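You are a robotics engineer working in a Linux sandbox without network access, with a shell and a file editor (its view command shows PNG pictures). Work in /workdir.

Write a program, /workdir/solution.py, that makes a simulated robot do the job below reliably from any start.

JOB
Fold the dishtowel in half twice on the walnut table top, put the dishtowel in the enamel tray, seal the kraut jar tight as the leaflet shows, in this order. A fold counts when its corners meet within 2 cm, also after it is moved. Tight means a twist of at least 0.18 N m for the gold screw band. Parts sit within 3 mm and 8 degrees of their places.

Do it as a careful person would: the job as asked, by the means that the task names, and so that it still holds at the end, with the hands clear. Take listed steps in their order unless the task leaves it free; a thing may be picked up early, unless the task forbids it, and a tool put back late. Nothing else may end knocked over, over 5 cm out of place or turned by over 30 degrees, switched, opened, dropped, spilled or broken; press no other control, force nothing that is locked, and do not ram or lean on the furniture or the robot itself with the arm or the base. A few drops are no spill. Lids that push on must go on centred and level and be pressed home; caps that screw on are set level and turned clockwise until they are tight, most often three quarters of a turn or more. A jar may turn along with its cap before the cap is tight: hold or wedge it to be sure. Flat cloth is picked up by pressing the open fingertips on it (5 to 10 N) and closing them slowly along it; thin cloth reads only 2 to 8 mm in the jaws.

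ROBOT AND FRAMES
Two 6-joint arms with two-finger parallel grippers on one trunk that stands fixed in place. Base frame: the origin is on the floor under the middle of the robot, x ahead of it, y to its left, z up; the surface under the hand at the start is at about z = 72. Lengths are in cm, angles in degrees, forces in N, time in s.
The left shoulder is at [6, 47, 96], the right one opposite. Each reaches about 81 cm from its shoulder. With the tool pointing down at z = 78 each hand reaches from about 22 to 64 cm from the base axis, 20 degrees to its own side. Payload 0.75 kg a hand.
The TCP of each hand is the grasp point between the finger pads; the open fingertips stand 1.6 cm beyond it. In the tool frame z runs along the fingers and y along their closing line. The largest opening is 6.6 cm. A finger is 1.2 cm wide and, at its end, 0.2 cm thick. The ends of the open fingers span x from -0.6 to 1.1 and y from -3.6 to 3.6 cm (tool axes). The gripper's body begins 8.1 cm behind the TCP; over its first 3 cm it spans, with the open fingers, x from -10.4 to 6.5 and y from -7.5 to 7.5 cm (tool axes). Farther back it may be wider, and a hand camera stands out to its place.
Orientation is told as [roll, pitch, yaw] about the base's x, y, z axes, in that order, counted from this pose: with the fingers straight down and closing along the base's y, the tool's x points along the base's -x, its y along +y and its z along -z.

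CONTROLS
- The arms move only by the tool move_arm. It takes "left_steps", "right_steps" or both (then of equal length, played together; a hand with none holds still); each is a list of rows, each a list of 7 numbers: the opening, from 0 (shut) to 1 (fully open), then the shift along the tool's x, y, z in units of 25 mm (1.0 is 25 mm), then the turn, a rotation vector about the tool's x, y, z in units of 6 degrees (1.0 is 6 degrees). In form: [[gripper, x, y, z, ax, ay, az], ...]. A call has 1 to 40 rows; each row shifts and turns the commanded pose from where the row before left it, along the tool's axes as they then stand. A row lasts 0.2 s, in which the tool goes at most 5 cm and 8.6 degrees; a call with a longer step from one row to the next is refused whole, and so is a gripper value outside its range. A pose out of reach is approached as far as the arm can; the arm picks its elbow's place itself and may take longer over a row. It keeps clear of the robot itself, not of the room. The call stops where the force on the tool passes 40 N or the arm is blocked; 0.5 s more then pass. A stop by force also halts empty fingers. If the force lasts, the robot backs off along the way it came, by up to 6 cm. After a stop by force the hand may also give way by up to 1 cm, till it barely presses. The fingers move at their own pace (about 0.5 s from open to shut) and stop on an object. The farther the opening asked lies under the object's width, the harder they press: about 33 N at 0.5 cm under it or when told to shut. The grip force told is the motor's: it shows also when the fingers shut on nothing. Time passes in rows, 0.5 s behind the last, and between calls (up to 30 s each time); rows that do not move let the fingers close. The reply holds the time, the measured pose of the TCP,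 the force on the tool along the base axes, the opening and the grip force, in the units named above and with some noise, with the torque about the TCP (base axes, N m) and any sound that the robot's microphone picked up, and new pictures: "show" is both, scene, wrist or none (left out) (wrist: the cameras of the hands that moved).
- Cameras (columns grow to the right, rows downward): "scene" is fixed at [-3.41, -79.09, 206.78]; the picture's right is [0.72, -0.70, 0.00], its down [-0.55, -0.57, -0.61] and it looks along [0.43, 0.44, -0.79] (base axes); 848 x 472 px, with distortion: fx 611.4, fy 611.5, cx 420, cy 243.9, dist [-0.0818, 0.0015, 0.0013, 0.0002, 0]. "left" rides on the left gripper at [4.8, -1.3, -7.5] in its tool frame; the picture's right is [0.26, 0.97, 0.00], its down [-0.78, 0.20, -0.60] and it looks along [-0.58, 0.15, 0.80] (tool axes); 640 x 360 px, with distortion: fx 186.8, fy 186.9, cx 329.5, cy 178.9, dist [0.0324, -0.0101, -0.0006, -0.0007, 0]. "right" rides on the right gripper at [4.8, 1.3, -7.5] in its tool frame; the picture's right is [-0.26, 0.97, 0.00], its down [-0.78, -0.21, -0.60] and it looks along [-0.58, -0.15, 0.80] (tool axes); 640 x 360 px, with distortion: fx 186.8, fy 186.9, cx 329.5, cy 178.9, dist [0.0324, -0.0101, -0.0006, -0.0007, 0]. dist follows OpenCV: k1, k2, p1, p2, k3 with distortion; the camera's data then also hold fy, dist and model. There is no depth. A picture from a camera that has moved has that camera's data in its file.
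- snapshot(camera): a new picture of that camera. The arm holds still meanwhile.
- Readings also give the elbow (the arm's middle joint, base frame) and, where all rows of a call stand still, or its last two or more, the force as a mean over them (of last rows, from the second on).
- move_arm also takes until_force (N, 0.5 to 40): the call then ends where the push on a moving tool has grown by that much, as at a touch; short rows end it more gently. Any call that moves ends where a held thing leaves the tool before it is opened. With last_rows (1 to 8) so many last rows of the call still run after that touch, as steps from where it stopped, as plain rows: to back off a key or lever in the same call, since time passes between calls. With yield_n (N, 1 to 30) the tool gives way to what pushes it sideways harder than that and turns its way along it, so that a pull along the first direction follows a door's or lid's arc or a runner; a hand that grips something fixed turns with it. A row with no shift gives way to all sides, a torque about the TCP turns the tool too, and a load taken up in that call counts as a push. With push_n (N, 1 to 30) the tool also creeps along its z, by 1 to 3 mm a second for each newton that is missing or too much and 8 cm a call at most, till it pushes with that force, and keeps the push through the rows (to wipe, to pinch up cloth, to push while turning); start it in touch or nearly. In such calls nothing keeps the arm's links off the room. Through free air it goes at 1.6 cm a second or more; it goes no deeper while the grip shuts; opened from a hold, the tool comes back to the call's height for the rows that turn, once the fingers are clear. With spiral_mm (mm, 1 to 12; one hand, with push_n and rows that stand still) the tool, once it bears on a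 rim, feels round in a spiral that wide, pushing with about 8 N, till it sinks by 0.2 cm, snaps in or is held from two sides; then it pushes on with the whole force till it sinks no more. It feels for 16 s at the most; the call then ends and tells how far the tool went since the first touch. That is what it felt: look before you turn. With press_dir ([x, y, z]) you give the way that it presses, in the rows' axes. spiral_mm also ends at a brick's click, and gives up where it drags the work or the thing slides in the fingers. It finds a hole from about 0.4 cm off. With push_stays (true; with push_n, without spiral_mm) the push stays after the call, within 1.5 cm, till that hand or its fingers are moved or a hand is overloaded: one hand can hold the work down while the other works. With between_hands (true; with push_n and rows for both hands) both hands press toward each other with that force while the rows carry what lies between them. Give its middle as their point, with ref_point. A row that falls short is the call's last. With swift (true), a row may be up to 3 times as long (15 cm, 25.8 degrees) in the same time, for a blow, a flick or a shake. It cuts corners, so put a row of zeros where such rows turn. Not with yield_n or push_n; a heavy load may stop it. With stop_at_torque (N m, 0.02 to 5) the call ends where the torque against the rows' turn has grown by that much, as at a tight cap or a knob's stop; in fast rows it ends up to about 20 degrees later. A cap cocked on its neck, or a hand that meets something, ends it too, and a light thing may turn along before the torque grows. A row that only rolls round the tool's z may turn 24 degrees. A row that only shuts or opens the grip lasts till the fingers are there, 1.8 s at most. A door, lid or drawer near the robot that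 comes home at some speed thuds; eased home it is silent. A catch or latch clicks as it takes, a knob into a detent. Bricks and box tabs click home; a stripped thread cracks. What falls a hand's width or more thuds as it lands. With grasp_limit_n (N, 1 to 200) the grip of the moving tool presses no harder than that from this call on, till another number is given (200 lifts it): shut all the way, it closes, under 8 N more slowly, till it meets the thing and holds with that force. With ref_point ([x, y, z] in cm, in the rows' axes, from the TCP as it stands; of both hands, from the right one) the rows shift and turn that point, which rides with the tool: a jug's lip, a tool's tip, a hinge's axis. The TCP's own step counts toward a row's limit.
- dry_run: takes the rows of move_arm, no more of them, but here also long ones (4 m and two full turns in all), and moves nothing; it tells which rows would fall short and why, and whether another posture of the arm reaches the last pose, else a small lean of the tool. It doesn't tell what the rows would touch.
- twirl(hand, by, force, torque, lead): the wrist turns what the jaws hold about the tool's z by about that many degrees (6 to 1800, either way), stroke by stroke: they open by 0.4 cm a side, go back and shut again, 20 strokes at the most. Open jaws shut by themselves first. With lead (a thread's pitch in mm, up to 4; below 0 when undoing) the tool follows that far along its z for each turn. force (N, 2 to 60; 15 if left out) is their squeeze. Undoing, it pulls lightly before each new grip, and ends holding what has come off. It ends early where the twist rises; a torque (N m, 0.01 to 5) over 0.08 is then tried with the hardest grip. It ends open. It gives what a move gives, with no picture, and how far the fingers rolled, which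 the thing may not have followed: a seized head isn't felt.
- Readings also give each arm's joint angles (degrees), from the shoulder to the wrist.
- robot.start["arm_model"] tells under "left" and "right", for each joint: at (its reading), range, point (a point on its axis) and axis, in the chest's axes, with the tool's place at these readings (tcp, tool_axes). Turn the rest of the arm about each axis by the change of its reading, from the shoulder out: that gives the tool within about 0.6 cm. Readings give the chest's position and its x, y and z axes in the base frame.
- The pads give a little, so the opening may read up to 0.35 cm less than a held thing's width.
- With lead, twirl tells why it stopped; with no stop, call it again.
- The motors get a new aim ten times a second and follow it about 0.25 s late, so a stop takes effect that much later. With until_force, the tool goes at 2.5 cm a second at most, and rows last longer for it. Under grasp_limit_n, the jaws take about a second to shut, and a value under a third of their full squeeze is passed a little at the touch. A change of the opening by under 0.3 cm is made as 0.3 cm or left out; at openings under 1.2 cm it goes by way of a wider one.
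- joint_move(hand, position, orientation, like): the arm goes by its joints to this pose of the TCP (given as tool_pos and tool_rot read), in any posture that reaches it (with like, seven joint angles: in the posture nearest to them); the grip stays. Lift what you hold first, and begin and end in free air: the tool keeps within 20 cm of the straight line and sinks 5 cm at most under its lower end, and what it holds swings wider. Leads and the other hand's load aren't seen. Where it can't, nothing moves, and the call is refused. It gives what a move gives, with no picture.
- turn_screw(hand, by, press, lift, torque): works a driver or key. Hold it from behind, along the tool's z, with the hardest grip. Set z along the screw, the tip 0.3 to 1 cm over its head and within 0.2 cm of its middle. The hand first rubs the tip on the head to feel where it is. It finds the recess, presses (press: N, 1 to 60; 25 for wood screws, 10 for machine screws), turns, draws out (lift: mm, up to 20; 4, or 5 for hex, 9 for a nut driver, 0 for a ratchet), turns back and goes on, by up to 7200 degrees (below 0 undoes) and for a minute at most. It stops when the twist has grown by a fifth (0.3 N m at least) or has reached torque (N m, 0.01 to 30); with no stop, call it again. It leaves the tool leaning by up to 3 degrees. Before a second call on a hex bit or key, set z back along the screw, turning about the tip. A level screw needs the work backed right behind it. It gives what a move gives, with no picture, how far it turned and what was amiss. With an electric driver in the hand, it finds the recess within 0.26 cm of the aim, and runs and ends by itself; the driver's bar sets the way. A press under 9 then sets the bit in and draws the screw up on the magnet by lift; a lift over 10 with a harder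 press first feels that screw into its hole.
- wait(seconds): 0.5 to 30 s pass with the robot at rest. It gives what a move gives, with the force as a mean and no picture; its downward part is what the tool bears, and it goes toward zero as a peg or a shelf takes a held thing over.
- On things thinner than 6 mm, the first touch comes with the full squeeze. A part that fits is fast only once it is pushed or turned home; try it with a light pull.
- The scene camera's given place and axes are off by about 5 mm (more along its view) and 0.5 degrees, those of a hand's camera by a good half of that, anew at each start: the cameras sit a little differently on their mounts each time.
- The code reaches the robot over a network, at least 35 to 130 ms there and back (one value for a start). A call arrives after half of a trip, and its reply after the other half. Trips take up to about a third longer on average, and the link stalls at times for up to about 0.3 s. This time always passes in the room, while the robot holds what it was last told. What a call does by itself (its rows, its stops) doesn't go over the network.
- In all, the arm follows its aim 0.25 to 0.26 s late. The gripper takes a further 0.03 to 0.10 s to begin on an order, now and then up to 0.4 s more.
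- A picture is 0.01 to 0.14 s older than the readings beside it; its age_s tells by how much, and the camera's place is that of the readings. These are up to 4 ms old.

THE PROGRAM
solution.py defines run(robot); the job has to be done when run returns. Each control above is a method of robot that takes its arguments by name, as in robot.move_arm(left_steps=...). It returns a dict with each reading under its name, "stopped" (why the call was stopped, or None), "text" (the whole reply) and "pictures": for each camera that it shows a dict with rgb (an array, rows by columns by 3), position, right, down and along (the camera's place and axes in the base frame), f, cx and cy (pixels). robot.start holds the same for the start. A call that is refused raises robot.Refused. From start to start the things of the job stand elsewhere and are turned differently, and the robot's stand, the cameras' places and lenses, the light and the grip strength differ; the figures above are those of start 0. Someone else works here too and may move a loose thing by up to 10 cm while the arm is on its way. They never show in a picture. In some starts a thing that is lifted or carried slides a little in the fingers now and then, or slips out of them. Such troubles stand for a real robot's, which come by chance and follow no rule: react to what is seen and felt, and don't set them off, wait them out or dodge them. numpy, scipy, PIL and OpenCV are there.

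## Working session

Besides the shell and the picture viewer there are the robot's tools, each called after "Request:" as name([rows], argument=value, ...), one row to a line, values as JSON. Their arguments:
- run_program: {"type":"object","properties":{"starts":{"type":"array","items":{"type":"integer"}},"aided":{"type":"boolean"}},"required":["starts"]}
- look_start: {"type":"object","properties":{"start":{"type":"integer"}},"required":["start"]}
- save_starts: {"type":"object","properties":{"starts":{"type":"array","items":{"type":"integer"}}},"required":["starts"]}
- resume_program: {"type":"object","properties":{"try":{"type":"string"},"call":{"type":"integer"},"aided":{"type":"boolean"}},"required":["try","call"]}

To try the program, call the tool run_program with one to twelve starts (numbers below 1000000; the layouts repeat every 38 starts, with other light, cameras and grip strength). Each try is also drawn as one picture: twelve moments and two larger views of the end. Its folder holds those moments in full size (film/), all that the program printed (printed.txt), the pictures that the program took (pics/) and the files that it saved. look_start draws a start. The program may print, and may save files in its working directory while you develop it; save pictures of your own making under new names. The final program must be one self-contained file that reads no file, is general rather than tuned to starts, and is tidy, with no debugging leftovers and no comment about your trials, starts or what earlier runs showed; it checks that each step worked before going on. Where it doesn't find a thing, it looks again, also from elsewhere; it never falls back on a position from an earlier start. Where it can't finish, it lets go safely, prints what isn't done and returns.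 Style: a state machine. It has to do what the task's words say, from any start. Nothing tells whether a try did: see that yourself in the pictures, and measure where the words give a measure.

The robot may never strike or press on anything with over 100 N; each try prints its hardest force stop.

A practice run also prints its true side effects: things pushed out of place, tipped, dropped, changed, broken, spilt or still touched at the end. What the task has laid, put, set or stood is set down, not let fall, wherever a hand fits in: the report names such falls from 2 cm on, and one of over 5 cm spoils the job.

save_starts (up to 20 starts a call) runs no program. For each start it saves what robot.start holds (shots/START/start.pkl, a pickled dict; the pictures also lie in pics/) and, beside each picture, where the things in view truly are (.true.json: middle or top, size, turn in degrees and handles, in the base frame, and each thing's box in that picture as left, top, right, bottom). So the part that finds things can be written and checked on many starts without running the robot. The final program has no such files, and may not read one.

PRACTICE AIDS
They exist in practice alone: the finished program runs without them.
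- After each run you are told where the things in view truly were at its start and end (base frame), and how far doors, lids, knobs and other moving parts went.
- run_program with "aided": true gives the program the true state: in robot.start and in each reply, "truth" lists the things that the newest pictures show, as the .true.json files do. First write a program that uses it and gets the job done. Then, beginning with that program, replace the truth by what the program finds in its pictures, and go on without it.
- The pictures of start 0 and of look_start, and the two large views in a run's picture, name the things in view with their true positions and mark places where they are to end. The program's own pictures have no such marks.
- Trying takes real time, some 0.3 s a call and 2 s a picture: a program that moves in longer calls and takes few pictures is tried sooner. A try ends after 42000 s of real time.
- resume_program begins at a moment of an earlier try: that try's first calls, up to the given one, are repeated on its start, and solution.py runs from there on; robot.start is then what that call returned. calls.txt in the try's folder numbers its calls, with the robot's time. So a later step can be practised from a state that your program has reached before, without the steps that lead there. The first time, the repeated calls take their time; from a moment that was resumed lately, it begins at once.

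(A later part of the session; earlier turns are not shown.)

```bash
cd /workdir; cat src/h_towel.py
```

```text
# ---------------------------------------------------------------- the towel

LENGTH, WIDTH = 40.2, 29.8      # of the open towel
BREADTH = 14.5                  # of the strip that the first fold makes
PINCH = 5.0                     # from the ends of the first crease to the hands that hold it
TUCK = 5.3                      # how much cloth they gather there
DEPTH = 2.4                     # how far a finger reaches under an edge
INSET = 5.5                     # from the corners to where the strip's end is held
HEM = WIDTH / 2 - 4             # from the open towel's middle line to where it is pulled by
SCOOP = 2.8                     # how far a finger reaches under the second crease
TRAIL = 33.5                    # from the hand that drags the strip to its other end
SLIDE_ROLL, LAND_ROLL, SCOOP_ROLL = 46, 35, 42
ROUND_THE_CORNER = ((12.1, 2.2, 5), (11.7, 2, 30), (11.1, 1.8, 55), (10.3, 1.8, 75), (9.3, 1.8, 87))
LONGER, HIGH, OVER, BACK, SKEW_COST, LEAD, LIFT, ROLL2 = 0.85, 6, 3.0, 0.8, 0.6, 0.8, 1.7, 56


def level(v):
    return np.asarray(v, float) * (1, 1, 0)


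def above(point, height):
    return at_height(point, TABLE + height)


def tip_way(point, heading, roll=0.0, tilt=0.0, opening=0.0):
    """The pose, and the opening, at which the lower fingertip is at a point."""
    axes = tool_axes(heading, 0, roll) @ turn(-Y * tilt)
    tip = axes @ (0, -np.sign(roll) * opening / 2, FINGER) - UP * max(0.6 * axes[2, 0], -1.1 * axes[2, 0])
    return point - tip, axes, opening


def lower_tip(arm):
    """Where the lower fingertip of a hand is that is rolled over to its left."""
    position, axes = arm.pose
    return position + axes @ (0, -arm.width / 2, FINGER)


def eased(arm, way):
    """A pose turned about its fingertips as little as brings it within reach."""
    tip = way[0] + FINGER * way[1][:, 2]
    for lean in range(0, 31, 3):
        axes = turn(np.cross(unit(level(tip - arm.shoulder)), UP) * lean) @ way[1]
        if arm.stretch(tip - FINGER * axes[:, 2], axes) > 3.2:
            break
    return tip - FINGER * axes[:, 2], axes, *way[2:]


def pressing(way, force):
    return *way, -UP * force


def edge_points(views, start, end, reach, height):
    """Points of the towel's outline near a stretch that has the towel on its left."""
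    steps = np.arange(-reach - 0.6, reach + 0.6, 0.1)
    points = np.linspace(above(start, height), above(end, height), 30)[:, None] + steps[:, None] * unit(np.cross(end - start, UP))
    towel, seen = from_above(views, points, "towel")
    signs = (2 * towel - 1) * (seen > 0.02)
    last = np.clip(np.cumsum(signs, 1).argmax(1), 5, len(steps) - 7)
    around = np.take_along_axis(signs, last[:, None] + np.arange(-5, 7), 1)
    return level(points[np.arange(len(points)), last][(around[:, :6].mean(1) > 0.4) & (around[:, 6:].mean(1) < -0.4)])


def towel_edge(views, start, end, reach=3.0, height=0.2):
    """Point and direction of the straight line that most of those points lie on."""
    points = edge_points(views, start, end, reach, height)
    if len(points) < 7:
        raise Trouble("an edge of the towel is not where it should be")
    a, b = points[np.array(np.triu_indices(len(points), 3))]
    misses = np.abs(np.sum((points - a[:, None]) * unit(np.cross(b - a, UP))[:, None], -1))
    points = points[misses[np.minimum(misses, 0.4).sum(1).argmin()] < 0.4]
    along = np.linalg.svd(points - points.mean(0))[2][0]
    return points.mean(0), unit(along) * np.sign(along @ (end - start))


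def crossing(first, second):
    return first[0] + first[1] * np.cross(second[0] - first[0], second[1])[2] / np.cross(first[1], second[1])[2]


class Patch:
    """A rectangle on the table. Its length runs along its heading; the towel's open edge is on its left."""

    def __init__(self, middle, heading, length, breadth):
        self.middle, self.heading, self.length, self.breadth = level(middle), heading, length, breadth
        self.along, self.across = toward(heading), toward(heading + 90)

    def at(self, along, across=0.0):
        return self.middle + along * self.along + across * self.across

    def corners(self):
        return [self.at(a * self.length / 2, b * self.breadth / 2) for a, b in ((-1, -1), (1, -1), (1, 1), (-1, 1))]

    def points(self):
        spread = grid((-0.5, -0.5), (0.51, 0.51), 1 / 12, 0).reshape(-1, 3) * (self.length, self.breadth, 0)
        return above(self.middle, 0.7) + spread @ turn(UP * self.heading).T

    def sides(self):
        corners = self.corners()
        return [(0.92 * a + 0.08 * b, 0.08 * a + 0.92 * b) for a, b in zip(corners, np.roll(corners, -1, 0))]

    def fitted(self, views, heights):
        """The rectangle nearest to the towel's outline, whose sides lie at these heights."""
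        edges = [towel_edge(views, *side, 3, height) for side, height in zip(self.sides(), heights)]
        a, b, c, d = (crossing(edges[k - 1], edges[k]) for k in range(4))
        along = unit(b - a + c - d)
        return Patch((a + b + c + d) / 4, bearing(along), norm(b - a + c - d) / 2, np.cross(along, d - a + c - b)[2] / 2)

    def placed(self, views):
        """The same rectangle, shifted and turned onto the towel's outline."""
        patch, sides = self, [edge_points(views, *side, 3, 0.2) for side in self.sides()]
        points, side = np.vstack(sides), np.repeat(range(4), [len(side) for side in sides])
        lengthwise, sign = side % 2 == 0, np.array([-1, 1, 1, -1])[side]
        for scale in (3, 2, 1, 0.6, 0.4, 0.4):
            along, across = (points - patch.middle) @ patch.along, (points - patch.middle) @ patch.across
            misses = np.where(lengthwise, across - sign * self.breadth / 2, along - sign * self.length / 2)
            rows = np.c_[~lengthwise, lengthwise, lengthwise * np.radians(along)]
            weighted = rows.T / (1 + (misses / scale) ** 2)
            change = np.linalg.solve(weighted @ rows + 0.01 * np.eye(3), weighted @ misses)
            patch = Patch(patch.at(*change[:2]), patch.heading + change[2], self.length, self.breadth)
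        if np.bincount(side[np.abs(misses) < 0.8], minlength=4).min() < 5:
            raise Trouble("the towel is not where it was")
        return patch


class Folder:
    """Folds the towel twice and lays it in the tray.

    Both hands pinch up the towel's middle line and lay the doubled sheet down as a strip. The right
    hand slides a finger round to the strip's end and turns that end over onto the other. It then
    takes the packet by the second crease and draws it over the tray's rim.
    """

    def __init__(self, handler):
        self.handler, self.rig, self.scene = handler, handler.rig, handler.scene
        self.left, self.right = self.rig.arms
        self.patch = None                           # the towel, strip or packet, as it lies
        self.near = self.strip = self.laid = None   # where the towel, the strip and the packet are to lie
        self.tipped = {}                            # the tilts of the hands on the first crease
        self.inset = INSET

    def clearance(self, patch, overhang=1.5):
        """How far a patch is from the nearest thing, or from hanging over the table's edge."""
        points = patch.points()
        self.scene.forget_hand()
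        return min(self.scene.gaps(points).min(), points[:, 0].min() - self.scene.near_edge + overhang)

    def fits(self, arm, way):
        return arm.stretch(*way[:2]) > 3 and self.scene.room(way[:2], way[2]) >= 0 and arm.reaches(*way[:2])

    def rolled_way(self, point, heading, roll, opening=0.0):
        """As tip_way for the right hand, with as much of the roll as its reach and the tray allow."""
        ways = [tip_way(point, heading, roll * share, 0, opening) for share in np.linspace(1, 0.05, 20)]
        body = hand_points(round(opening, 1))[0]
        body = body[body[:, 2] < -1]
        for way in ways:
            if self.right.stretch(*way[:2]) > 4.2 and self.scene.boxes["tray"].distance(body @ way[1].T + way[0]).min() > 0.4:
                return way
        return eased(self.right, ways[-1])

    def least_tilt(self, arm, point, heading, opening):
        """How far a hand has to be tipped, for reach and room, with both fingertips at a point; or None."""
        for tilt in (*range(0, 44, 3), -4, -8):
            way = tip_way(above(point, 0.3), heading, 0, tilt, opening)
            if arm.stretch(*way[:2]) > 3.6 and self.fits(arm, way):
                return tilt
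        return None

    def look_down(self, arm, spot, distance=24, steep=10, heading=None):
        return self.handler.look_at(arm, above(spot, 0), distance, steep, bearing(spot - arm.shoulder) if heading is None else heading)

    def find(self, views):
        middle, axes, contrast = find_rectangle(views, "towel", (WIDTH, LENGTH), TABLE, ((14, -50), (82, 45)))
        if contrast < 0.5:
            raise Trouble("the towel is not to be seen lying open")
        self.patch = Patch(middle, bearing(axes[:, 1]), LENGTH, WIDTH).placed(views).placed(views)

    def leans_on(self, body, views):
        """Whether the towel is drawn back from a body that stands within its outline, so that it rests against it."""
        towel, points = self.patch, grid(body.middle - 3.5, body.middle + 3.5, 0.25, TABLE + 0.1).reshape(-1, 3)
        within = np.abs((points - towel.middle) @ np.c_[towel.along, towel.across]) < (LENGTH / 2 - 0.8, WIDTH / 2 - 0.8)
        points, bare = points[within.all(1) & (body.distance(points) > 0.5)], 0
        for view in views * bool(len(points)):
            likeness, seen = from_above([view], points, "towel")
            hidden = body.hides(points, view.eye) | body.moved(UP * 0.4).hides(points, view.eye)
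            bare += np.count_nonzero((likeness < 0.15) & (seen > 0.02) & ~hidden)
        return bare > 15

    # Planning the folds

    def holds(self, patch, offset=0.0):
        """For each hand its point on a line along the patch, and its heading."""
        return {arm: (patch.at(side * (LENGTH / 2 - PINCH), offset), patch.heading - 90 - 90 * side)
                for arm, side in ((self.left, 1), (self.right, -1))}

    def tilts(self, patch, offset=0.0, opening=TUCK):
        """How each hand has to be tipped to stand on a line along the patch; or None."""
        self.scene.forget_hand()
        tilts = {arm: self.least_tilt(arm, *hold, opening) for arm, hold in self.holds(patch, offset).items()}
        return None if None in tilts.values() else tilts

    def pinch_place(self):
        """Where the towel is best pulled to, for both hands to stand upright on its middle line; or None."""
        start, options = self.patch, []
        for back, aside in itertools.product(range(0, 15, 2), range(-6, 7, 2)):
            goal, way = (Patch(start.middle + share * np.array([-back, aside, 0]), start.heading, LENGTH, WIDTH) for share in (1, 0.5))
            if abs(aside) <= back and (not back or (self.clearance(goal, 3) > 0.3 and self.clearance(way, 3) > 0)):
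                if (tilts := self.tilts(goal)) and (not back or (self.tilts(start, HEM, 3) and self.tilts(goal, HEM, 3))):
                    options.append((max(map(abs, tilts.values())) + 3 * bool(back) + 0.2 * (back + abs(aside)), goal))
                    if options[0][0] == 0:
                        break
        return min(options, key=lambda option: option[0], default=(0, None))[1]

    def landing_roll(self, end, heading):
        """How far the right hand can roll over where it lays one end of the strip on the other."""
        ways = {roll: tip_way(above(end - DEPTH * toward(heading), 1.0), heading - 90, -roll) for roll in range(LAND_ROLL, 0, -3)}
        return next((roll for roll, way in ways.items() if self.right.stretch(*way[:2]) > 4.2), -20)

    def second_place(self, strip):
        """Cost and place for the strip's left end during the second fold: near the right hand, off the tray."""
        options = []
        for drag in range(2, 26, 2):
            end = strip.at(LENGTH / 2 - drag)
            gap = self.scene.boxes["tray"].distance(Patch(end - 20 * strip.along, strip.heading, 1, BREADTH).points()).min()
            if gap < 1:
                break
            options.append((LAND_ROLL - self.landing_roll(end, strip.heading) + 6 * (gap < 6) + 0.1 * drag, end))
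        return min(options, key=lambda option: option[0], default=(99, None))

    def strip_place(self, towel):
        """Where the first fold is best laid; or None."""
        options = []
        for x, y, heading in itertools.product(np.arange(31, 50, 1.5), np.arange(-7, 7.1, 1), (82, 90, 98)):
            strip = Patch((x, towel.middle[1] + y, 0), heading, LENGTH + 1.4, BREADTH + 1)
            if (gap := self.clearance(strip)) > 0.4:
                cost = 8 * max(2.5 - gap, 0) + 0.4 * abs(x - 35.5) + 0.5 * abs(y) + 0.2 * abs(heading - 90)
                options.append((cost + self.second_place(strip)[0], Patch(strip.middle, heading, LENGTH, BREADTH)))
        for _, strip in sorted(options, key=lambda option: option[0]):
            ends = [tip_way(above(strip.at(1.8 - LENGTH / 2, BREADTH / 2 - inset), 0.4), strip.heading - 90, 33, 0, opening)
                    for inset, opening in ((INSET, 0), (INSET, JAWS), (BREADTH - 5, JAWS))]
            if all(self.fits(self.right, way) for way in ends):
                return strip
        return None

    def plan(self):
        """Choose the places for the first fold. Returns whether there is room for it."""
        self.near = self.pinch_place()
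        self.strip = self.near and self.strip_place(self.near)
        if self.strip: log('plan', (self.near.middle - self.patch.middle)[:2], list(self.tilts(self.near).values()), self.strip.middle[:2], self.strip.heading, round(self.clearance(self.strip), 1), round(self.second_place(self.strip)[0])) #DEV
        return bool(self.strip)

    # The first fold

    def stroke(self, arm, goal, offset):
        """Poses over and on the towel at which a hand begins and ends a slide, with the least tilt."""
        side, options = np.sign(arm.shoulder[1]), []
        self.scene.forget_hand()
        for inset, swung in itertools.product((PINCH, PINCH + 4), (90, 45)):
            stands = [(patch.at(side * (LENGTH / 2 - inset), offset), patch.heading - 90 - swung * side) for patch in (self.patch, goal)]
            if None not in (tilts := [self.least_tilt(arm, *stand, 3) for stand in stands]):
                options.append((max(tilts), [eased(arm, tip_way(above(point, height), heading, 0, tilt, 3))
                                             for (point, heading), tilt in zip(stands, tilts) for height in (7, 0.3)]))
        if not options:
            raise Trouble("there is no room for a hand on the towel")
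        return min(options, key=lambda option: option[0])[1]

    def slide(self, goal, offset):
        """Press both hands on a line along the towel, and slide them as the towel would go to another place."""
        ways = {arm: self.stroke(arm, goal, offset) for arm in self.rig.arms}
< truncated lines 270-322 >
        views, sides = [rig.look(arm) for arm in rig.arms], Patch(self.patch.middle, self.patch.heading, LENGTH, WIDTH - TUCK).sides()
        far, near = (WIDTH / 2 - self.to_edge(views, side) for side in sides[::2])
        log('hems near', near, 'far', far) #DEV
        if np.any(near + far > 6.1) or np.any(np.abs(near - far) > 1.5):
            raise Trouble("the fingers have gathered the towel unevenly")

    def crease_ways(self, middle, heading, height, roll=0.0):
        """For both hands the pose that holds the first crease over a line."""
        line = Patch(middle, heading, 0, 0)
        return {arm: eased(arm, tip_way(above(point + 0.35 * unit(point - line.middle), height), facing,
                                        roll * np.sign(arm.shoulder[1]), self.tipped[arm]))
                for arm, (point, facing) in self.holds(line).items()}

    def move_both(self, stages, **options):
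        self.rig.move({arm: [stage[arm] for stage in stages] for arm in self.rig.arms}, free=False, **options)
        if min(arm.width for arm in self.rig.arms) < 0.1:
            raise Trouble("the towel has slipped out")

    def lay_strip(self):
        """Lift the pinched line till the sheet hangs doubled, and lay the sheet down away from the robot."""
        start = Patch((self.left.goal[0] + self.right.goal[0]) / 2, self.patch.heading, 0, 0)
        strip, hang = self.strip, WIDTH / 2 - 2
        way, turning = strip.at(0, BREADTH / 2 + 3.6) - start.middle, strip.heading - start.heading
        self.move_both([self.crease_ways(start.middle, start.heading, height) for height in (4, hang / 2, hang + 2)], speed=9)
        self.move_both([self.crease_ways(start.middle + way * share, start.heading + turning * share, hang + height, -10 * share)
                        for share, height in ((0.2, 4), (0.7, 4), (1, 2))], speed=10, still=3)
        self.move_both([self.crease_ways(strip.at(0, BREADTH / 2 - inset), strip.heading, height, roll) for inset, height, roll
                        in ((-3.6, hang + 1.2, -10), (-0.6, hang - 1.8, -10), (3.4, hang - 4.5, 0), (11.3, 3, 0), (13.3, 0.8, 0))], speed=8)
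        self.patch = strip
        note(self, 'laid') #DEV
        breadths = self.to_edge([self.rig.look(arm) for arm in self.rig.arms], strip.sides()[2])
        log('breadths', breadths) #DEV
        if np.abs(breadths - 13).max() > 2.5:
            raise Trouble("the doubled towel does not lie straight")

    # The second fold

    def under_way(self, inset, depth, swung, opening=JAWS, height=0.4):
        """The right hand with a finger under the strip, this far from its open edge and from its right end."""
        point = self.patch.at(depth - LENGTH / 2, BREADTH / 2 - inset)
        return self.rolled_way(above(point, height), self.patch.heading - swung, SLIDE_ROLL, opening)

    def corner_inset(self):
        """How far the strip's corner is to the side of the lower fingertip."""
        view, offsets = self.rig.look(self.right), grid((-6, 0), (6, 10), 0.1, 0)
        towel, seen = from_above([view], above(lower_tip(self.right), 1.5) + offsets @ turn(UP * self.patch.heading).T, "towel")
        cloth = offsets[ndimage.binary_opening((towel > 0.5) & (seen > 0.02), iterations=3)]
        if len(cloth) < 400:
            raise Trouble("the strip's end is not at the fingers")
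        log('corner', cloth[np.argmax(cloth @ (-0.8, 1, 0))][:2]) #DEV
        return cloth[np.argmax(cloth @ (-0.8, 1, 0)), 1]

    def get_under(self):
        """Open the right hand on the first crease so that one finger stays under it."""
        self.rig.move({self.right: [self.under_way(13.3, PINCH - 0.35, 0, 0)]}, speed=8, free=False)
        self.rig.move({self.right: [self.under_way(13.3, PINCH - 0.35, 0)]}, speed=3, free=False, still=2, may_stop=True)
        log('roll', round(angle(self.right.goal[1][:, 2], -UP))) #DEV

    def get_under_again(self):
        self.handler.travel(self.right, self.under_way(17, PINCH, 0, height=3)[:2], JAWS)
        self.rig.move({self.right: [self.under_way(inset, PINCH, 0, height=0.3) for inset in (17, 13)]}, speed=4, free=False, may_stop=True)

    def take_end(self):
        """Work the finger that is under the crease round to the strip's end, and grip there."""
        rig, left, right, inset = self.rig, self.left, self.right, INSET
        rig.move({right: [self.under_way(*ROUND_THE_CORNER[0])]}, speed=5, free=False)
        rig.move({right: [self.under_way(*step) for step in ROUND_THE_CORNER[1:]]}, speed=7, free=False)
        rig.move({right: [self.under_way(inset + 1, 1.8, 90), self.under_way(inset, DEPTH, 90)]}, speed=5, free=False)
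        while (seen := self.corner_inset()) > 5.4 and inset > 1.5:
            inset -= seen - 4.5
            rig.move({right: [self.under_way(inset, DEPTH, 90)]}, speed=4, free=False, still=1)
        corner = lower_tip(right) + self.patch.across * (seen - 0.2)
        note(self, 'slid') #DEV
        rig.move({right: [self.under_way(inset, DEPTH, 90, JAWS * share) for share in (0.66, 0.33, 0)]},
                 speed=3, free=False, still=3, may_stop=True)
        if rig.stopped:
            rig.grip([right], 0, 0)
        if right.width < 0.15:
            raise Trouble("the strip's end is not in the fingers")
        self.inset = (corner - lower_tip(right)) @ self.patch.across
        rig.grip([left], 1.5, 3)
        rig.move({left: [raised(left.goal, 1.5), eased(left, raised(left.goal, 4)), eased(left, (*raised(left.goal, 8), JAWS))]}, speed=10)
        note(self, 'gripped') #DEV

    def left_end(self, end):
        """The corner at the strip's left end, as the left hand's camera finds it near a point."""
        along, across = self.patch.along, self.patch.across
        corner = end + across * BREADTH / 2
        for distance, steep in ((22, 30), (28, 15)):
            views = [self.look_down(self.left, end - 2 * along + 3 * across, distance, steep, -70)]
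            with contextlib.suppress(Trouble):
                return crossing(towel_edge(views, corner - 1.5 * along, corner - 13 * along, 4),
                                towel_edge(views, corner - 12 * across, corner - 1.5 * across, 5))
        raise Trouble("the strip's left end is not to be seen")

    def turn_over(self):
        """Drag the strip toward the right hand, then lay the held end on the other."""
        rig, arm, strip = self.rig, self.right, self.patch
        start, end = level(arm.goal[0] + FINGER * arm.goal[1][:, 2]), self.second_place(strip)[1]
        far = start + strip.along * ((end - start) @ strip.along - TRAIL)
        rig.move({arm: [tip_way(above(point, height), strip.heading - 90, roll) for point, height, roll
                        in ((start + 2 * strip.along, 6, 30), ((start + far) / 2 + 2 * strip.along, 12, 28), (far, 15, 25))]}, speed=10)
        corner = self.left_end(end)
        note(self, 'dragged'); true_left(self, corner, strip.heading) #DEV
        self.handler.park(self.left)
        target = corner - (0.65 - LONGER + DEPTH) * strip.along - (self.inset + 0.4) * strip.across
        heading = bearing(target - far)
        along, flap = toward(heading), LENGTH / 2 - DEPTH - 1
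        log('landing', target, heading, self.landing_roll(target + DEPTH * along, heading)) #DEV

        def way(share):
            point = above(target - along * flap * (1 - share), 1.0 + (flap - 0.6) * (1 - share ** 1.2) ** (1 / 1.2))
            return self.rolled_way(point, heading - 90, -min(LAND_ROLL, 75 * share))

        rig.move({arm: [tip_way(above(target - along * (flap + 7), flap + 0.8), heading - 90, 15)] + [way(share) for share in (0, 0.15, 0.3, 0.45)]},
                 speed=9)
        rig.move({arm: [way(share) for share in (0.6, 0.75, 0.87, 0.95, 1)]}, speed=7, free=False, still=1)
        note(self, 'landed', rig.look(arm)) #DEV
        if arm.width < 0.1:
            raise Trouble("the strip's end has slipped out")
        rig.move({arm: [self.rolled_way(above(target + along * out, height), heading - 90, -LAND_ROLL * share, opening)
                        for out, height, share, opening in ((0, 1, 1, 1.2), (0, 1, 1, 2.5), (DEPTH + 0.7, 1.2, 1, 2.5), (DEPTH + 1, 7, 0.5, JAWS))]},
                 speed=5, free=False)
        self.patch = Patch(corner - 10 * along - toward(heading + 90) * BREADTH / 2, heading, LENGTH / 2, BREADTH)

    def find_packet(self, floor=0.0):
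        """Measure the packet, near where it should be."""
        packet, views = self.patch, []
        for distance, spin in ((22, 0), (28, 45)):
            views.append(self.look_down(self.right, packet.at(-3, 2), distance, 10, bearing(packet.middle - self.right.shoulder) + spin))
            note(self, 'packet') #DEV
            if spin:
                middle, axes, _ = find_rectangle(views, "towel", (LENGTH / 2, BREADTH), TABLE + 0.6, (packet.middle - 30, packet.middle + 30))
                packet = Patch(middle, packet.heading + wrap(bearing(axes[:, 0]) - packet.heading, 180), LENGTH / 2, BREADTH)
            with contextlib.suppress(Trouble):
                self.patch = packet.fitted(views, np.add((1, 0.3, 0.3, 1.2), floor))
                note(self, 'fitted') #DEV
                return self.patch
        raise Trouble("the folded towel is not to be seen")

    # Into the tray

    def scoop_way(self, packet, depth, height=0.3, opening=6.0, roll=SCOOP_ROLL):
        """The right hand with a finger this far under the second crease."""
        return self.rolled_way(above(packet.at(depth - packet.length / 2), height), packet.heading - 90, roll, opening)

    def shove_tilt(self, packet):
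        return self.least_tilt(self.right, packet.at(-2), packet.heading - 90, 5.0)

    def tray_way(self, along, height, roll, opening=0.0, skew=0.0):
        """The right hand on the line of the packet's place in the tray, counted from where it lays the crease."""
        point = self.laid.at(SCOOP - self.laid.length / 2 + along)
        return self.rolled_way(above(point, height), self.laid.heading + skew - 90, roll, opening)

    def plan_entry(self):
        """A place beside the tray from which the packet can be drawn in, and its place in the tray."""
        tray, packet, options = self.scene.boxes["tray"], self.patch, []
        side, trail = bearing(tray.axes[:, 1] * np.sign(tray.axes[1, 1])), packet.length / 2 - SCOOP
        self.scene.forget_hand()
        for (swung, aside), skew in itertools.product(((0, 0), (0, 1.5), (0, 3), (70, 0), (80, 0), (90, 0)), range(0, 51, 10)):
            laid = Patch(tray.middle + aside * toward(side + 90) + 2 * bool(swung) * toward(side + swung), side + swung, packet.length, BREADTH)
            heading = laid.heading + skew * np.sign(90 - laid.heading)
            for away in range(26, 38):
                stage = Patch(laid.at(away - trail) + trail * toward(heading), heading, packet.length, packet.breadth)
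                start = tip_way(above(stage.at(-2.8 - stage.length / 2), 0.3), heading - 90, SCOOP_ROLL - 6, 0, 6.0)
                if (gap := self.clearance(stage, 2)) > 0.5 and self.scene.room(start[:2], 6.0) >= 0:
                    cost = norm(stage.middle - packet.middle) + 0.2 * abs(heading - packet.heading) + SKEW_COST * skew
                    options.append((cost + 3 * max(3 - gap, 0) + (aside - 1.5) ** 2 / 2, stage, laid))
                    break
        for least_roll, (_, stage, laid) in itertools.product((33, 0), sorted(options, key=lambda option: option[0])):
            way = self.scoop_way(stage, SCOOP)
            if angle(way[1][:, 1], -UP) > 90 + least_roll and self.fits(self.right, way) and self.shove_tilt(stage) in range(-8, 30):
                return stage, laid
        raise Trouble("there is no room for the packet beside the tray")

    def shove(self, goal):
        """Press on the packet and slide it to another place."""
        rig, arm, packet = self.rig, self.right, self.patch
        tilt = max(self.shove_tilt(patch) or 0 for patch in (packet, goal))
        first, last = ([eased(arm, tip_way(above(patch.at(-2), height), patch.heading - 90, 0, tilt, 5.0)) for height in (7, 0.5)]
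                       for patch in (packet, goal))
        log('shove', (goal.middle - packet.middle)[:2].round(), round(goal.heading - packet.heading), tilt) #DEV
        self.handler.travel(arm, first[0][:2], 5.0)
        rig.move({arm: [first[1], pressing(first[1], 7), pressing(last[1], 7), last[1], last[0]]}, speed=6, free=False)
        self.patch = goal

    def bring_beside_tray(self):
        stage, self.laid = self.plan_entry()
        for _ in range(3):
            if norm(stage.middle - self.patch.middle) + 0.2 * abs(stage.heading - self.patch.heading) < 2:
                break
            self.shove(stage)
            self.find_packet()

    def scoop(self):
        rig, arm, packet = self.rig, self.right, self.patch
        self.handler.travel(arm, self.scoop_way(packet, -1.8, 3)[:2], 6.0)
        rig.move({arm: [self.scoop_way(packet, -1.8)]}, speed=4, still=1)
        rig.settle([arm], 0.1, 3)
        rig.move({arm: [self.scoop_way(packet, SCOOP - LEAD)]}, speed=4, free=False, still=1, may_stop=True)
        rig.move({arm: [self.scoop_way(packet, SCOOP - LEAD * min(opening / 2.4, 1), LIFT, opening, ROLL2) for opening in (4.8, 3.6, 2.4, 1.2, 0)]},
                 speed=2, free=False, still=3, may_stop=True)
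        if rig.stopped:
            rig.grip([arm], 0, 0)
        note(self, 'taken', rig.look(arm)) #DEV
        if arm.width < 0.2:
            raise Trouble("the packet is not in the fingers")

    def drag_in(self):
        """Draw the packet by its crease over the tray's rim until its corners are down, and let go."""
        rig, arm, packet, laid = self.rig, self.right, self.patch, self.laid
        away, skew = (packet.at(-packet.length / 2) - laid.at(-laid.length / 2)) @ laid.along, packet.heading - laid.heading
        log('tray', round(laid.heading), round(away), round(skew), round(angle(arm.goal[1][:, 2], -UP))) #DEV
        rig.move({arm: [self.scoop_way(packet, SCOOP, 3, 0)]
                  + [self.tray_way(along, HIGH, 35, 0, skew * np.exp((along - away) / 10)) for along in np.linspace(away - 2, 8.4, 4)]},
                 speed=6, free=False)
        note(self, 'hanging') #DEV
        rig.move({arm: [self.tray_way(*step) for step in ((0, 4.5, 30), (-OVER, 4.2, 25))]}, speed=6, free=False)
        note(self, 'over') #DEV
        rig.move({arm: [self.tray_way(*step) for step in ((-BACK - 0.7, 3, 18), (-BACK, 1.8, 12))]}, speed=5, free=False, still=1)
        self.patch = laid
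        rig.move({arm: [self.tray_way(*step) for step in
                        ((-BACK, 1.8, 12, 1.5), (-BACK, 1.8, 12, 3.5), (-BACK - 1.3, 3.5, 25, 3.5), (-BACK - 3, 5, 25, 3.5), (-BACK - 3, 9, 10, JAWS))]},
                 speed=6, free=False)

    def in_tray(self):
        tray = self.scene.boxes["tray"]
        return bool(np.all(np.abs((self.patch.points() - tray.middle) @ tray.axes)[:, :2] < tray.half[:2] + 2.5))
```

```bash
cd /workdir; cat src/i_job.py
```

```text
# ---------------------------------------------------------------- the state machine

TASKS = ["fold the dishtowel once", "fold it a second time", "lay it in the tray", "seal the jar"]
MOST_TROUBLES = 5       # for one state of the towel's work, or for one part of the jar


class Job:
    """Each state is a method that returns the next state. A state that meets trouble is followed by its remedy."""

    def __init__(self, robot):
        self.rig, self.scene = Rig(robot), Scene()
        self.handler = Handler(self.rig, self.scene)
        self.folder, self.sealer = Folder(self.handler), Sealer(self.handler)
        self.views, self.undone, self.afresh, self.troubles = [], list(TASKS), False, collections.Counter()
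        self.props = set()      # parts that the towel rests against; it would fall in a heap if they were taken away
        self.remedies = {
            self.survey: self.survey, self.find_parts: self.find_parts,
            self.find_towel: self.look_for_towel, self.look_for_towel: self.look_for_towel,
            self.make_room: self.drop_and_make_room, self.drop_and_make_room: self.drop_and_make_room,
            self.reach_towel: self.look_for_towel, self.pinch_towel: self.smooth_towel, self.smooth_towel: self.smooth_towel,
            self.fold_once: self.fold_anew, self.take_end: self.take_end_again, self.take_end_again: self.take_end_again,
            self.check_packet: self.check_packet, self.stage_packet: self.check_packet, self.lay_in_tray: self.check_packet,
            self.check_tray: self.check_tray, self.place_jar: self.place_jar, self.locate_jar: self.locate_jar,
            self.fetch: self.regain_part, self.line_up: self.regain_part, self.insert: self.regain_part,
            self.regain_part: self.regain_part, self.screw: self.leave_band, self.finish: self.redo_part,
            self.withdraw: self.withdraw,
        }

    @property
    def step(self):
        return len(self.undone), len(self.sealer.stack)

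    def run(self):
        state = self.survey
        while state:
            log('STATE', state.__name__) #DEV
            try:
                state = state()
            except (Trouble, self.rig.robot.Refused, ValueError, LookupError, cv2.error) as trouble:
                print(f"{state.__name__}: {trouble}")
                log('TROUBLE', state.__name__, trouble, '' if isinstance(trouble, Trouble) else traceback.format_exc()) #DEV
                self.troubles[self.step] += 1
                if state == self.give_up:
                    break
                state = self.remedies.get(state, self.give_up) if self.troubles[self.step] <= MOST_TROUBLES else self.give_up
                state = on_trouble(self, state) #DEV
        print("Not done: " + "; ".join(self.undone) if self.undone else "The job is done.")

    def done(self, task):
        self.undone = [other for other in self.undone if other != TASKS[task]]

    def free_hand(self, arm):
        """Open a hand that is at the towel, and raise it."""
        self.rig.grip([arm], JAWS, JAWS)
        if arm.pose[0][2] < TABLE + 12:
            self.rig.move({arm: [eased(arm, raised(arm.pose, 8))]}, speed=8, free=False, may_stop=True)

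    # Looking round

    def survey(self):
        self.views += survey(self.rig)
        features = calibrate(self.rig.arms, self.views)
        for arm in self.rig.arms:
            balance_white(arm, self.views)
            arm.goal = arm.pose
        self.scene.near_edge = find_near_edge(self.views)
        self.scene.boxes |= find_leaflet(features)
        self.scene.add_tray(self.views)
        return self.find_parts

    def find_parts(self):
        self.handler.park(self.rig.right)
        views = self.handler.overview()
        for name in SHAPES:
            if not self.scene.search(name, views):
                self.scene.search(name, views + self.views)
            log(describe(self.scene.bodies[name]) if name in self.scene.bodies else 'MISSING ' + name) #DEV
        self.scene.add_board(views)
        if "jar" not in self.scene.bodies:
            raise Trouble("the jar is not to be seen")
        return self.find_towel

    def find_towel(self):
        self.folder.find(self.views)
        return self.make_room

    def look_for_towel(self):
        self.views = []
        for arm in self.rig.arms:
            self.free_hand(arm)
        for arm, side in zip(self.rig.arms, (1, -1)):
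            self.views += [self.folder.look_down(arm, np.array([x, 12 * side, 0]), 28) for x in (36, 54)]
            self.handler.park(arm)
        return self.find_towel

    # The towel

    def make_room(self):
        """Move the nearest part away for as long as one is on the towel or the folding has no room."""
        towel, bodies = self.folder.patch, self.scene.bodies
        area = Box(above(towel.middle, 0), (LENGTH, WIDTH, 0), turn(UP * towel.heading))
        gap, name = min((area.distance(bodies[name].hull()).min(), name) for name in PARTS if name in bodies and name not in self.props)
        if gap > (1.0 if self.troubles[self.step] < 2 else 0.05) and self.folder.plan():
            return self.reach_towel
        if gap > 7:
            raise Trouble("there is no room to fold the towel")
        log('clearing', name, round(gap, 1)) #DEV
        self.handler.park(self.rig.right)
        body = self.handler.inspect(name)
        if self.folder.leans_on(body, self.handler.close_views):
            log('props the towel') #DEV
            self.props.add(name)
            if self.folder.plan():
                return self.make_room
        self.scene.boxes["towel"] = Box(area.middle - 8 * X, (LENGTH + 4, WIDTH + 20, 0), area.axes)
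        try:
            self.handler.relay(body, self.handler.jar_route()[-1])
        finally:
            del self.scene.boxes["towel"]
        return self.make_room

    def drop_and_make_room(self):
        self.handler.set_aside()
        return self.make_room

    def reach_towel(self):
        self.folder.draw_near()
        self.folder.hover()
        return self.pinch_towel

    def pinch_towel(self):
        self.folder.pinch()
        return self.fold_once

    def smooth_towel(self):
        for arm in self.rig.arms:
            self.free_hand(arm)
        self.folder.smooth()
        self.look_for_towel()
        return self.find_towel()

    def fold_once(self):
        self.folder.lay_strip()
        self.done(0)
        return self.take_end

    def fold_anew(self):
        return self.fold_once if min(arm.width for arm in self.rig.arms) > 0.1 else self.look_for_towel

    def take_end(self):
        self.folder.get_under()
        self.folder.take_end()
        return self.fold_again

    def take_end_again(self):
        self.free_hand(self.rig.right)
        self.folder.get_under_again()
        self.folder.take_end()
        return self.fold_again

    def fold_again(self):
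        self.folder.turn_over()
        return self.check_packet

    def check_packet(self):
        if self.rig.right.opening < JAWS or self.rig.right.pose[0][2] < TABLE + 5:
            self.free_hand(self.rig.right)
        packet = self.folder.find_packet()
        if abs(packet.length - LENGTH / 2) < 2.5 and abs(packet.breadth - BREADTH) < 2.5:
            self.done(1)
        return self.check_tray if self.folder.in_tray() else self.stage_packet

    def stage_packet(self):
        self.folder.bring_beside_tray()
        return self.lay_in_tray

    def lay_in_tray(self):
        self.folder.scoop()
        self.folder.drag_in()
        return self.check_tray

    def check_tray(self):
        self.folder.find_packet(0.4)
        if self.folder.in_tray():
            self.done(2)
        self.handler.park(self.rig.right)
        return self.place_jar

    # The jar

    def place_jar(self):
        self.handler.set_aside()
        self.handler.move_jar()
        return self.locate_jar

    def locate_jar(self):
        self.sealer.locate()
        return self.fetch

    def fetch(self):
        self.afresh = False
        self.sealer.fetch()
        return self.line_up

    def line_up(self):
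        self.sealer.line_up(self.afresh)
        return self.insert

    def insert(self):
        self.sealer.insert()
        if self.sealer.part == "band":
            return self.screw
        self.sealer.let_go()
        return self.finish

    def regain_part(self):
        """Lift the part for a new try, or find out where it has gone."""
        if self.handler.load and self.handler.holds():
            self.sealer.back_off()
            self.afresh = True
            return self.line_up
        self.handler.set_aside()
        return self.fetch if self.sealer.part in self.scene.bodies else self.finish

    def screw(self):
        return self.finish if self.sealer.screw() else self.screw

    def leave_band(self):
        if self.handler.load:
            self.sealer.let_go()
        return self.screw

    def finish(self):
        self.sealer.finish()
        if len(self.sealer.stack) < len(SHAPES):
            return self.fetch
        self.done(3)
        return self.withdraw

    def redo_part(self):
        """Go on screwing a band that is on the jar; take any other part anew."""
        return self.screw if self.sealer.part == "band" and "band" in self.scene.bodies else self.fetch

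    # The end

    def withdraw(self):
        for arm in self.rig.arms:
            self.handler.park(arm)

    def give_up(self):
        with contextlib.suppress(Trouble):
            self.handler.set_aside()
        for arm in self.rig.arms:
            self.free_hand(arm)


def run(robot):
    Job(robot).run()
```

```bash
cd /workdir; sed -n 266,326p src/h_towel.py; cat dev/harness.py
```

```text
    def slide(self, goal, offset):
        """Press both hands on a line along the towel, and slide them as the towel would go to another place."""
        ways = {arm: self.stroke(arm, goal, offset) for arm in self.rig.arms}
        for arm in ways:
            self.handler.travel(arm, ways[arm][0][:2], 3)
        self.rig.move({arm: [first, pressing(first, 6), pressing(last, 6), last, over] for arm, (_, first, over, last) in ways.items()},
                      speed=6, free=False)

    def draw_near(self):
        """Pull the towel by its near hem to where it is to be pinched."""
        if norm(self.near.middle - self.patch.middle) > 1:
            self.slide(self.near, HEM)
            self.patch = self.near

    def smooth(self):
        """Pull the towel's two halves apart, so that a ridge along its middle opens."""
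        for side in (-1, 1):
            with contextlib.suppress(Trouble):
                self.slide(Patch(self.patch.at(0, 4.5 * side), self.patch.heading, LENGTH, WIDTH), 6.5 * side)
            note(self, 'raised') #DEV

    def pinch_way(self, arm, height, opening=TUCK):
        point, heading = self.holds(self.patch, 0.2)[arm]
        point = point + POP.get(arm.name, 0) * self.patch.across #DEV
        return eased(arm, tip_way(above(point, height), heading, 0, self.tipped[arm], opening))

    def hover(self):
        """Bring both hands over the towel's middle line, and look where it is exactly."""
        self.tipped = self.tilts(self.patch)
        views = [self.handler.travel(arm, self.pinch_way(arm, 14)[:2], TUCK, look=True) for arm in self.rig.arms]
        self.patch = self.patch.placed(views)
        self.tipped = self.tilts(self.patch) or self.tipped
        note(self, 'flat') #DEV

    def to_edge(self, views, side):
        """How far each hand is from an edge of the towel that is expected on a stretch."""
        point, along = towel_edge(views, *side)
        return np.array([np.cross(along, arm.pose[0] + FINGER * arm.pose[1][:, 2] - point)[2] for arm in self.rig.arms])

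    def pinch(self):
        """Pinch up the towel's middle line near both its ends, and check that both hems have come in alike."""
        rig, way, empty = self.rig, self.pinch_way, self.rig.arms
        rig.move({arm: [way(arm, 6), way(arm, 3)] for arm in empty}, still=1)
        rig.settle(empty, 0.2, 2)
        for force in (13, 18, 22):
            rig.move({arm: [way(arm, 0.2), pressing(way(arm, 0.2), force)] for arm in empty}, speed=5, free=False, still=1, may_stop=True)
            rig.grip(empty, *np.linspace(TUCK, 0, 5)[1:], 0, grasp_limit_n=200)
            if rig.stopped:
                rig.grip(empty, 0, 0)
            rig.move({arm: [way(arm, 0.2, 0), way(arm, 1.4, 0)] for arm in empty}, speed=6, free=False, still=1, may_stop=True)
            if not (empty := [arm for arm in rig.arms if arm.width < 0.1]):
                break
            rig.grip(empty, TUCK, TUCK)
        else:
            raise Trouble("the towel does not come up in the fingers")
        POP.clear(); moved(self) #DEV
        views, sides = [rig.look(arm) for arm in rig.arms], Patch(self.patch.middle, self.patch.heading, LENGTH, WIDTH - TUCK).sides()
        far, near = (WIDTH / 2 - self.to_edge(views, side) for side in sides[::2])
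        log('hems near', near, 'far', far) #DEV
        if np.any(near + far > 6.1) or np.any(np.abs(near - far) > 1.5):


# ================================================================ DEV HARNESS
import os, pickle, time, traceback
np.set_printoptions(precision=2, suppress=True, linewidth=200)
START = int(os.getcwd().split("start")[-1].split("_")[0]) if "start" in os.getcwd() else -1
LOGF = open('log.txt', 'w') if START >= 0 else None
NAMES=dict(weight='stoneware pickle weight',gasket='orange jar gasket',lid='white airlock lid',band='gold screw band',bung='black rubber bung',chamber='clear airlock chamber',bell='green airlock bell',cap='red airlock cap',jar='kraut jar',board='airlock parts board',tray='enamel tray',towel='dishtowel',leaflet='kraut jar leaflet',table='walnut table top')
class Tap:
    def __init__(s, r): s.r = r; s.start = r.start; s.Refused = r.Refused; s.log = [('start', {}, r.start, None)]; s.last = r.start; s.T = {}; s.rig = None; s.up(r.start); s.kept = []
    def up(s, r):
        for t in r.get('truth') or []: s.T[t['name']] = t
    def __getattr__(s, n):
        def f(**k):
            r = getattr(s.r, n)(**k); s.up(r)
            s.log.append((n, k, r, [(a.aim.copy(), a.goal, a.band.copy()) for a in s.rig.arms] if s.rig else None))
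            if 'time_s' in r: s.last = r
            if r.get('stopped'): log('   STOP', r['stopped'][:150])
            for key in r:
                if 'out of reach' in key: log('   SHORT', key[:10], str(r[key])[:200])
                if any(w in key for w in ('sound', 'heard', 'click', 'microphone')): log('   SOUND', key, r[key])
            return r
        return f
TAP = None
def log(*a):
    if LOGF: print(f"[{len(TAP.log)-1} t{TAP.last['time_s']:.0f}]" if TAP else '', *a, file=LOGF, flush=True)
def describe(b):
    t = TAP.T.get(NAMES.get(b.name))
    return f"{b.name} {b.middle.round(1)} lean {b.lean:.0f} m{b.merit:.2f}" + (f" err {b.middle - t['centre']} T{t['tilt']}" if t else '')
def true_offset(n):
    t, j = TAP.T.get(NAMES[n]), TAP.T.get('kraut jar')
    return t and j and f"{np.subtract(t['centre'], j['centre'])[:2]} z{t['foot_top_z'][0] - 72:.1f} T{t['tilt']}"
def keep(sealer, views, base):
    h = sealer.handler
    TAP.kept.append((len(TAP.log) - 1, sealer.part, base.name, [(v.arm.name, v.eye.copy()) for v in views], {n: (b.foot, b.axis) for n, b in h.scene.bodies.items()}, h.load and (h.held().foot, h.held().axis)))
def cached_calibration(rig, force=False):
    f = f'/workdir/dev/cal/{START}.v2'
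    if os.path.exists(f) and not force:
        cal, features, tray = pickle.load(open(f, 'rb')); views = []
        for a, c in zip(rig.arms, cal): a.offsets, a.sag, a.mount, a.white = c
    else:
        views = survey(rig); features = calibrate(rig.arms, views)
        for a in rig.arms: balance_white(a, views)
        s = Scene(); s.add_tray(views); tray = s.boxes['tray']; tray = tray.middle, tray.half * 2, tray.axes
        pickle.dump(([(a.offsets, a.sag, a.mount, a.white) for a in rig.arms], features, tray), open(f, 'wb'))
    pickle.dump([(a.offsets, a.sag, a.mount) for a in rig.arms], open('cal.pkl', 'wb'))
    for a in rig.arms: a.goal = a.pose
    scene = Scene(); scene.boxes |= find_leaflet(features); scene.boxes['tray'] = Tray(*tray)
    return scene, views
def run(robot):
    global TAP
    TAP = Tap(robot)
    try: experiment(TAP)
    except Exception: log(traceback.format_exc()); print(traceback.format_exc()[-80:])
    finally: pickle.dump(TAP.log, open('log.pkl', 'wb')); pickle.dump(TAP.kept, open('kept.pkl', 'wb'))
def new_rig(tap):
    tap.rig = Rig(tap); return tap.rig
```

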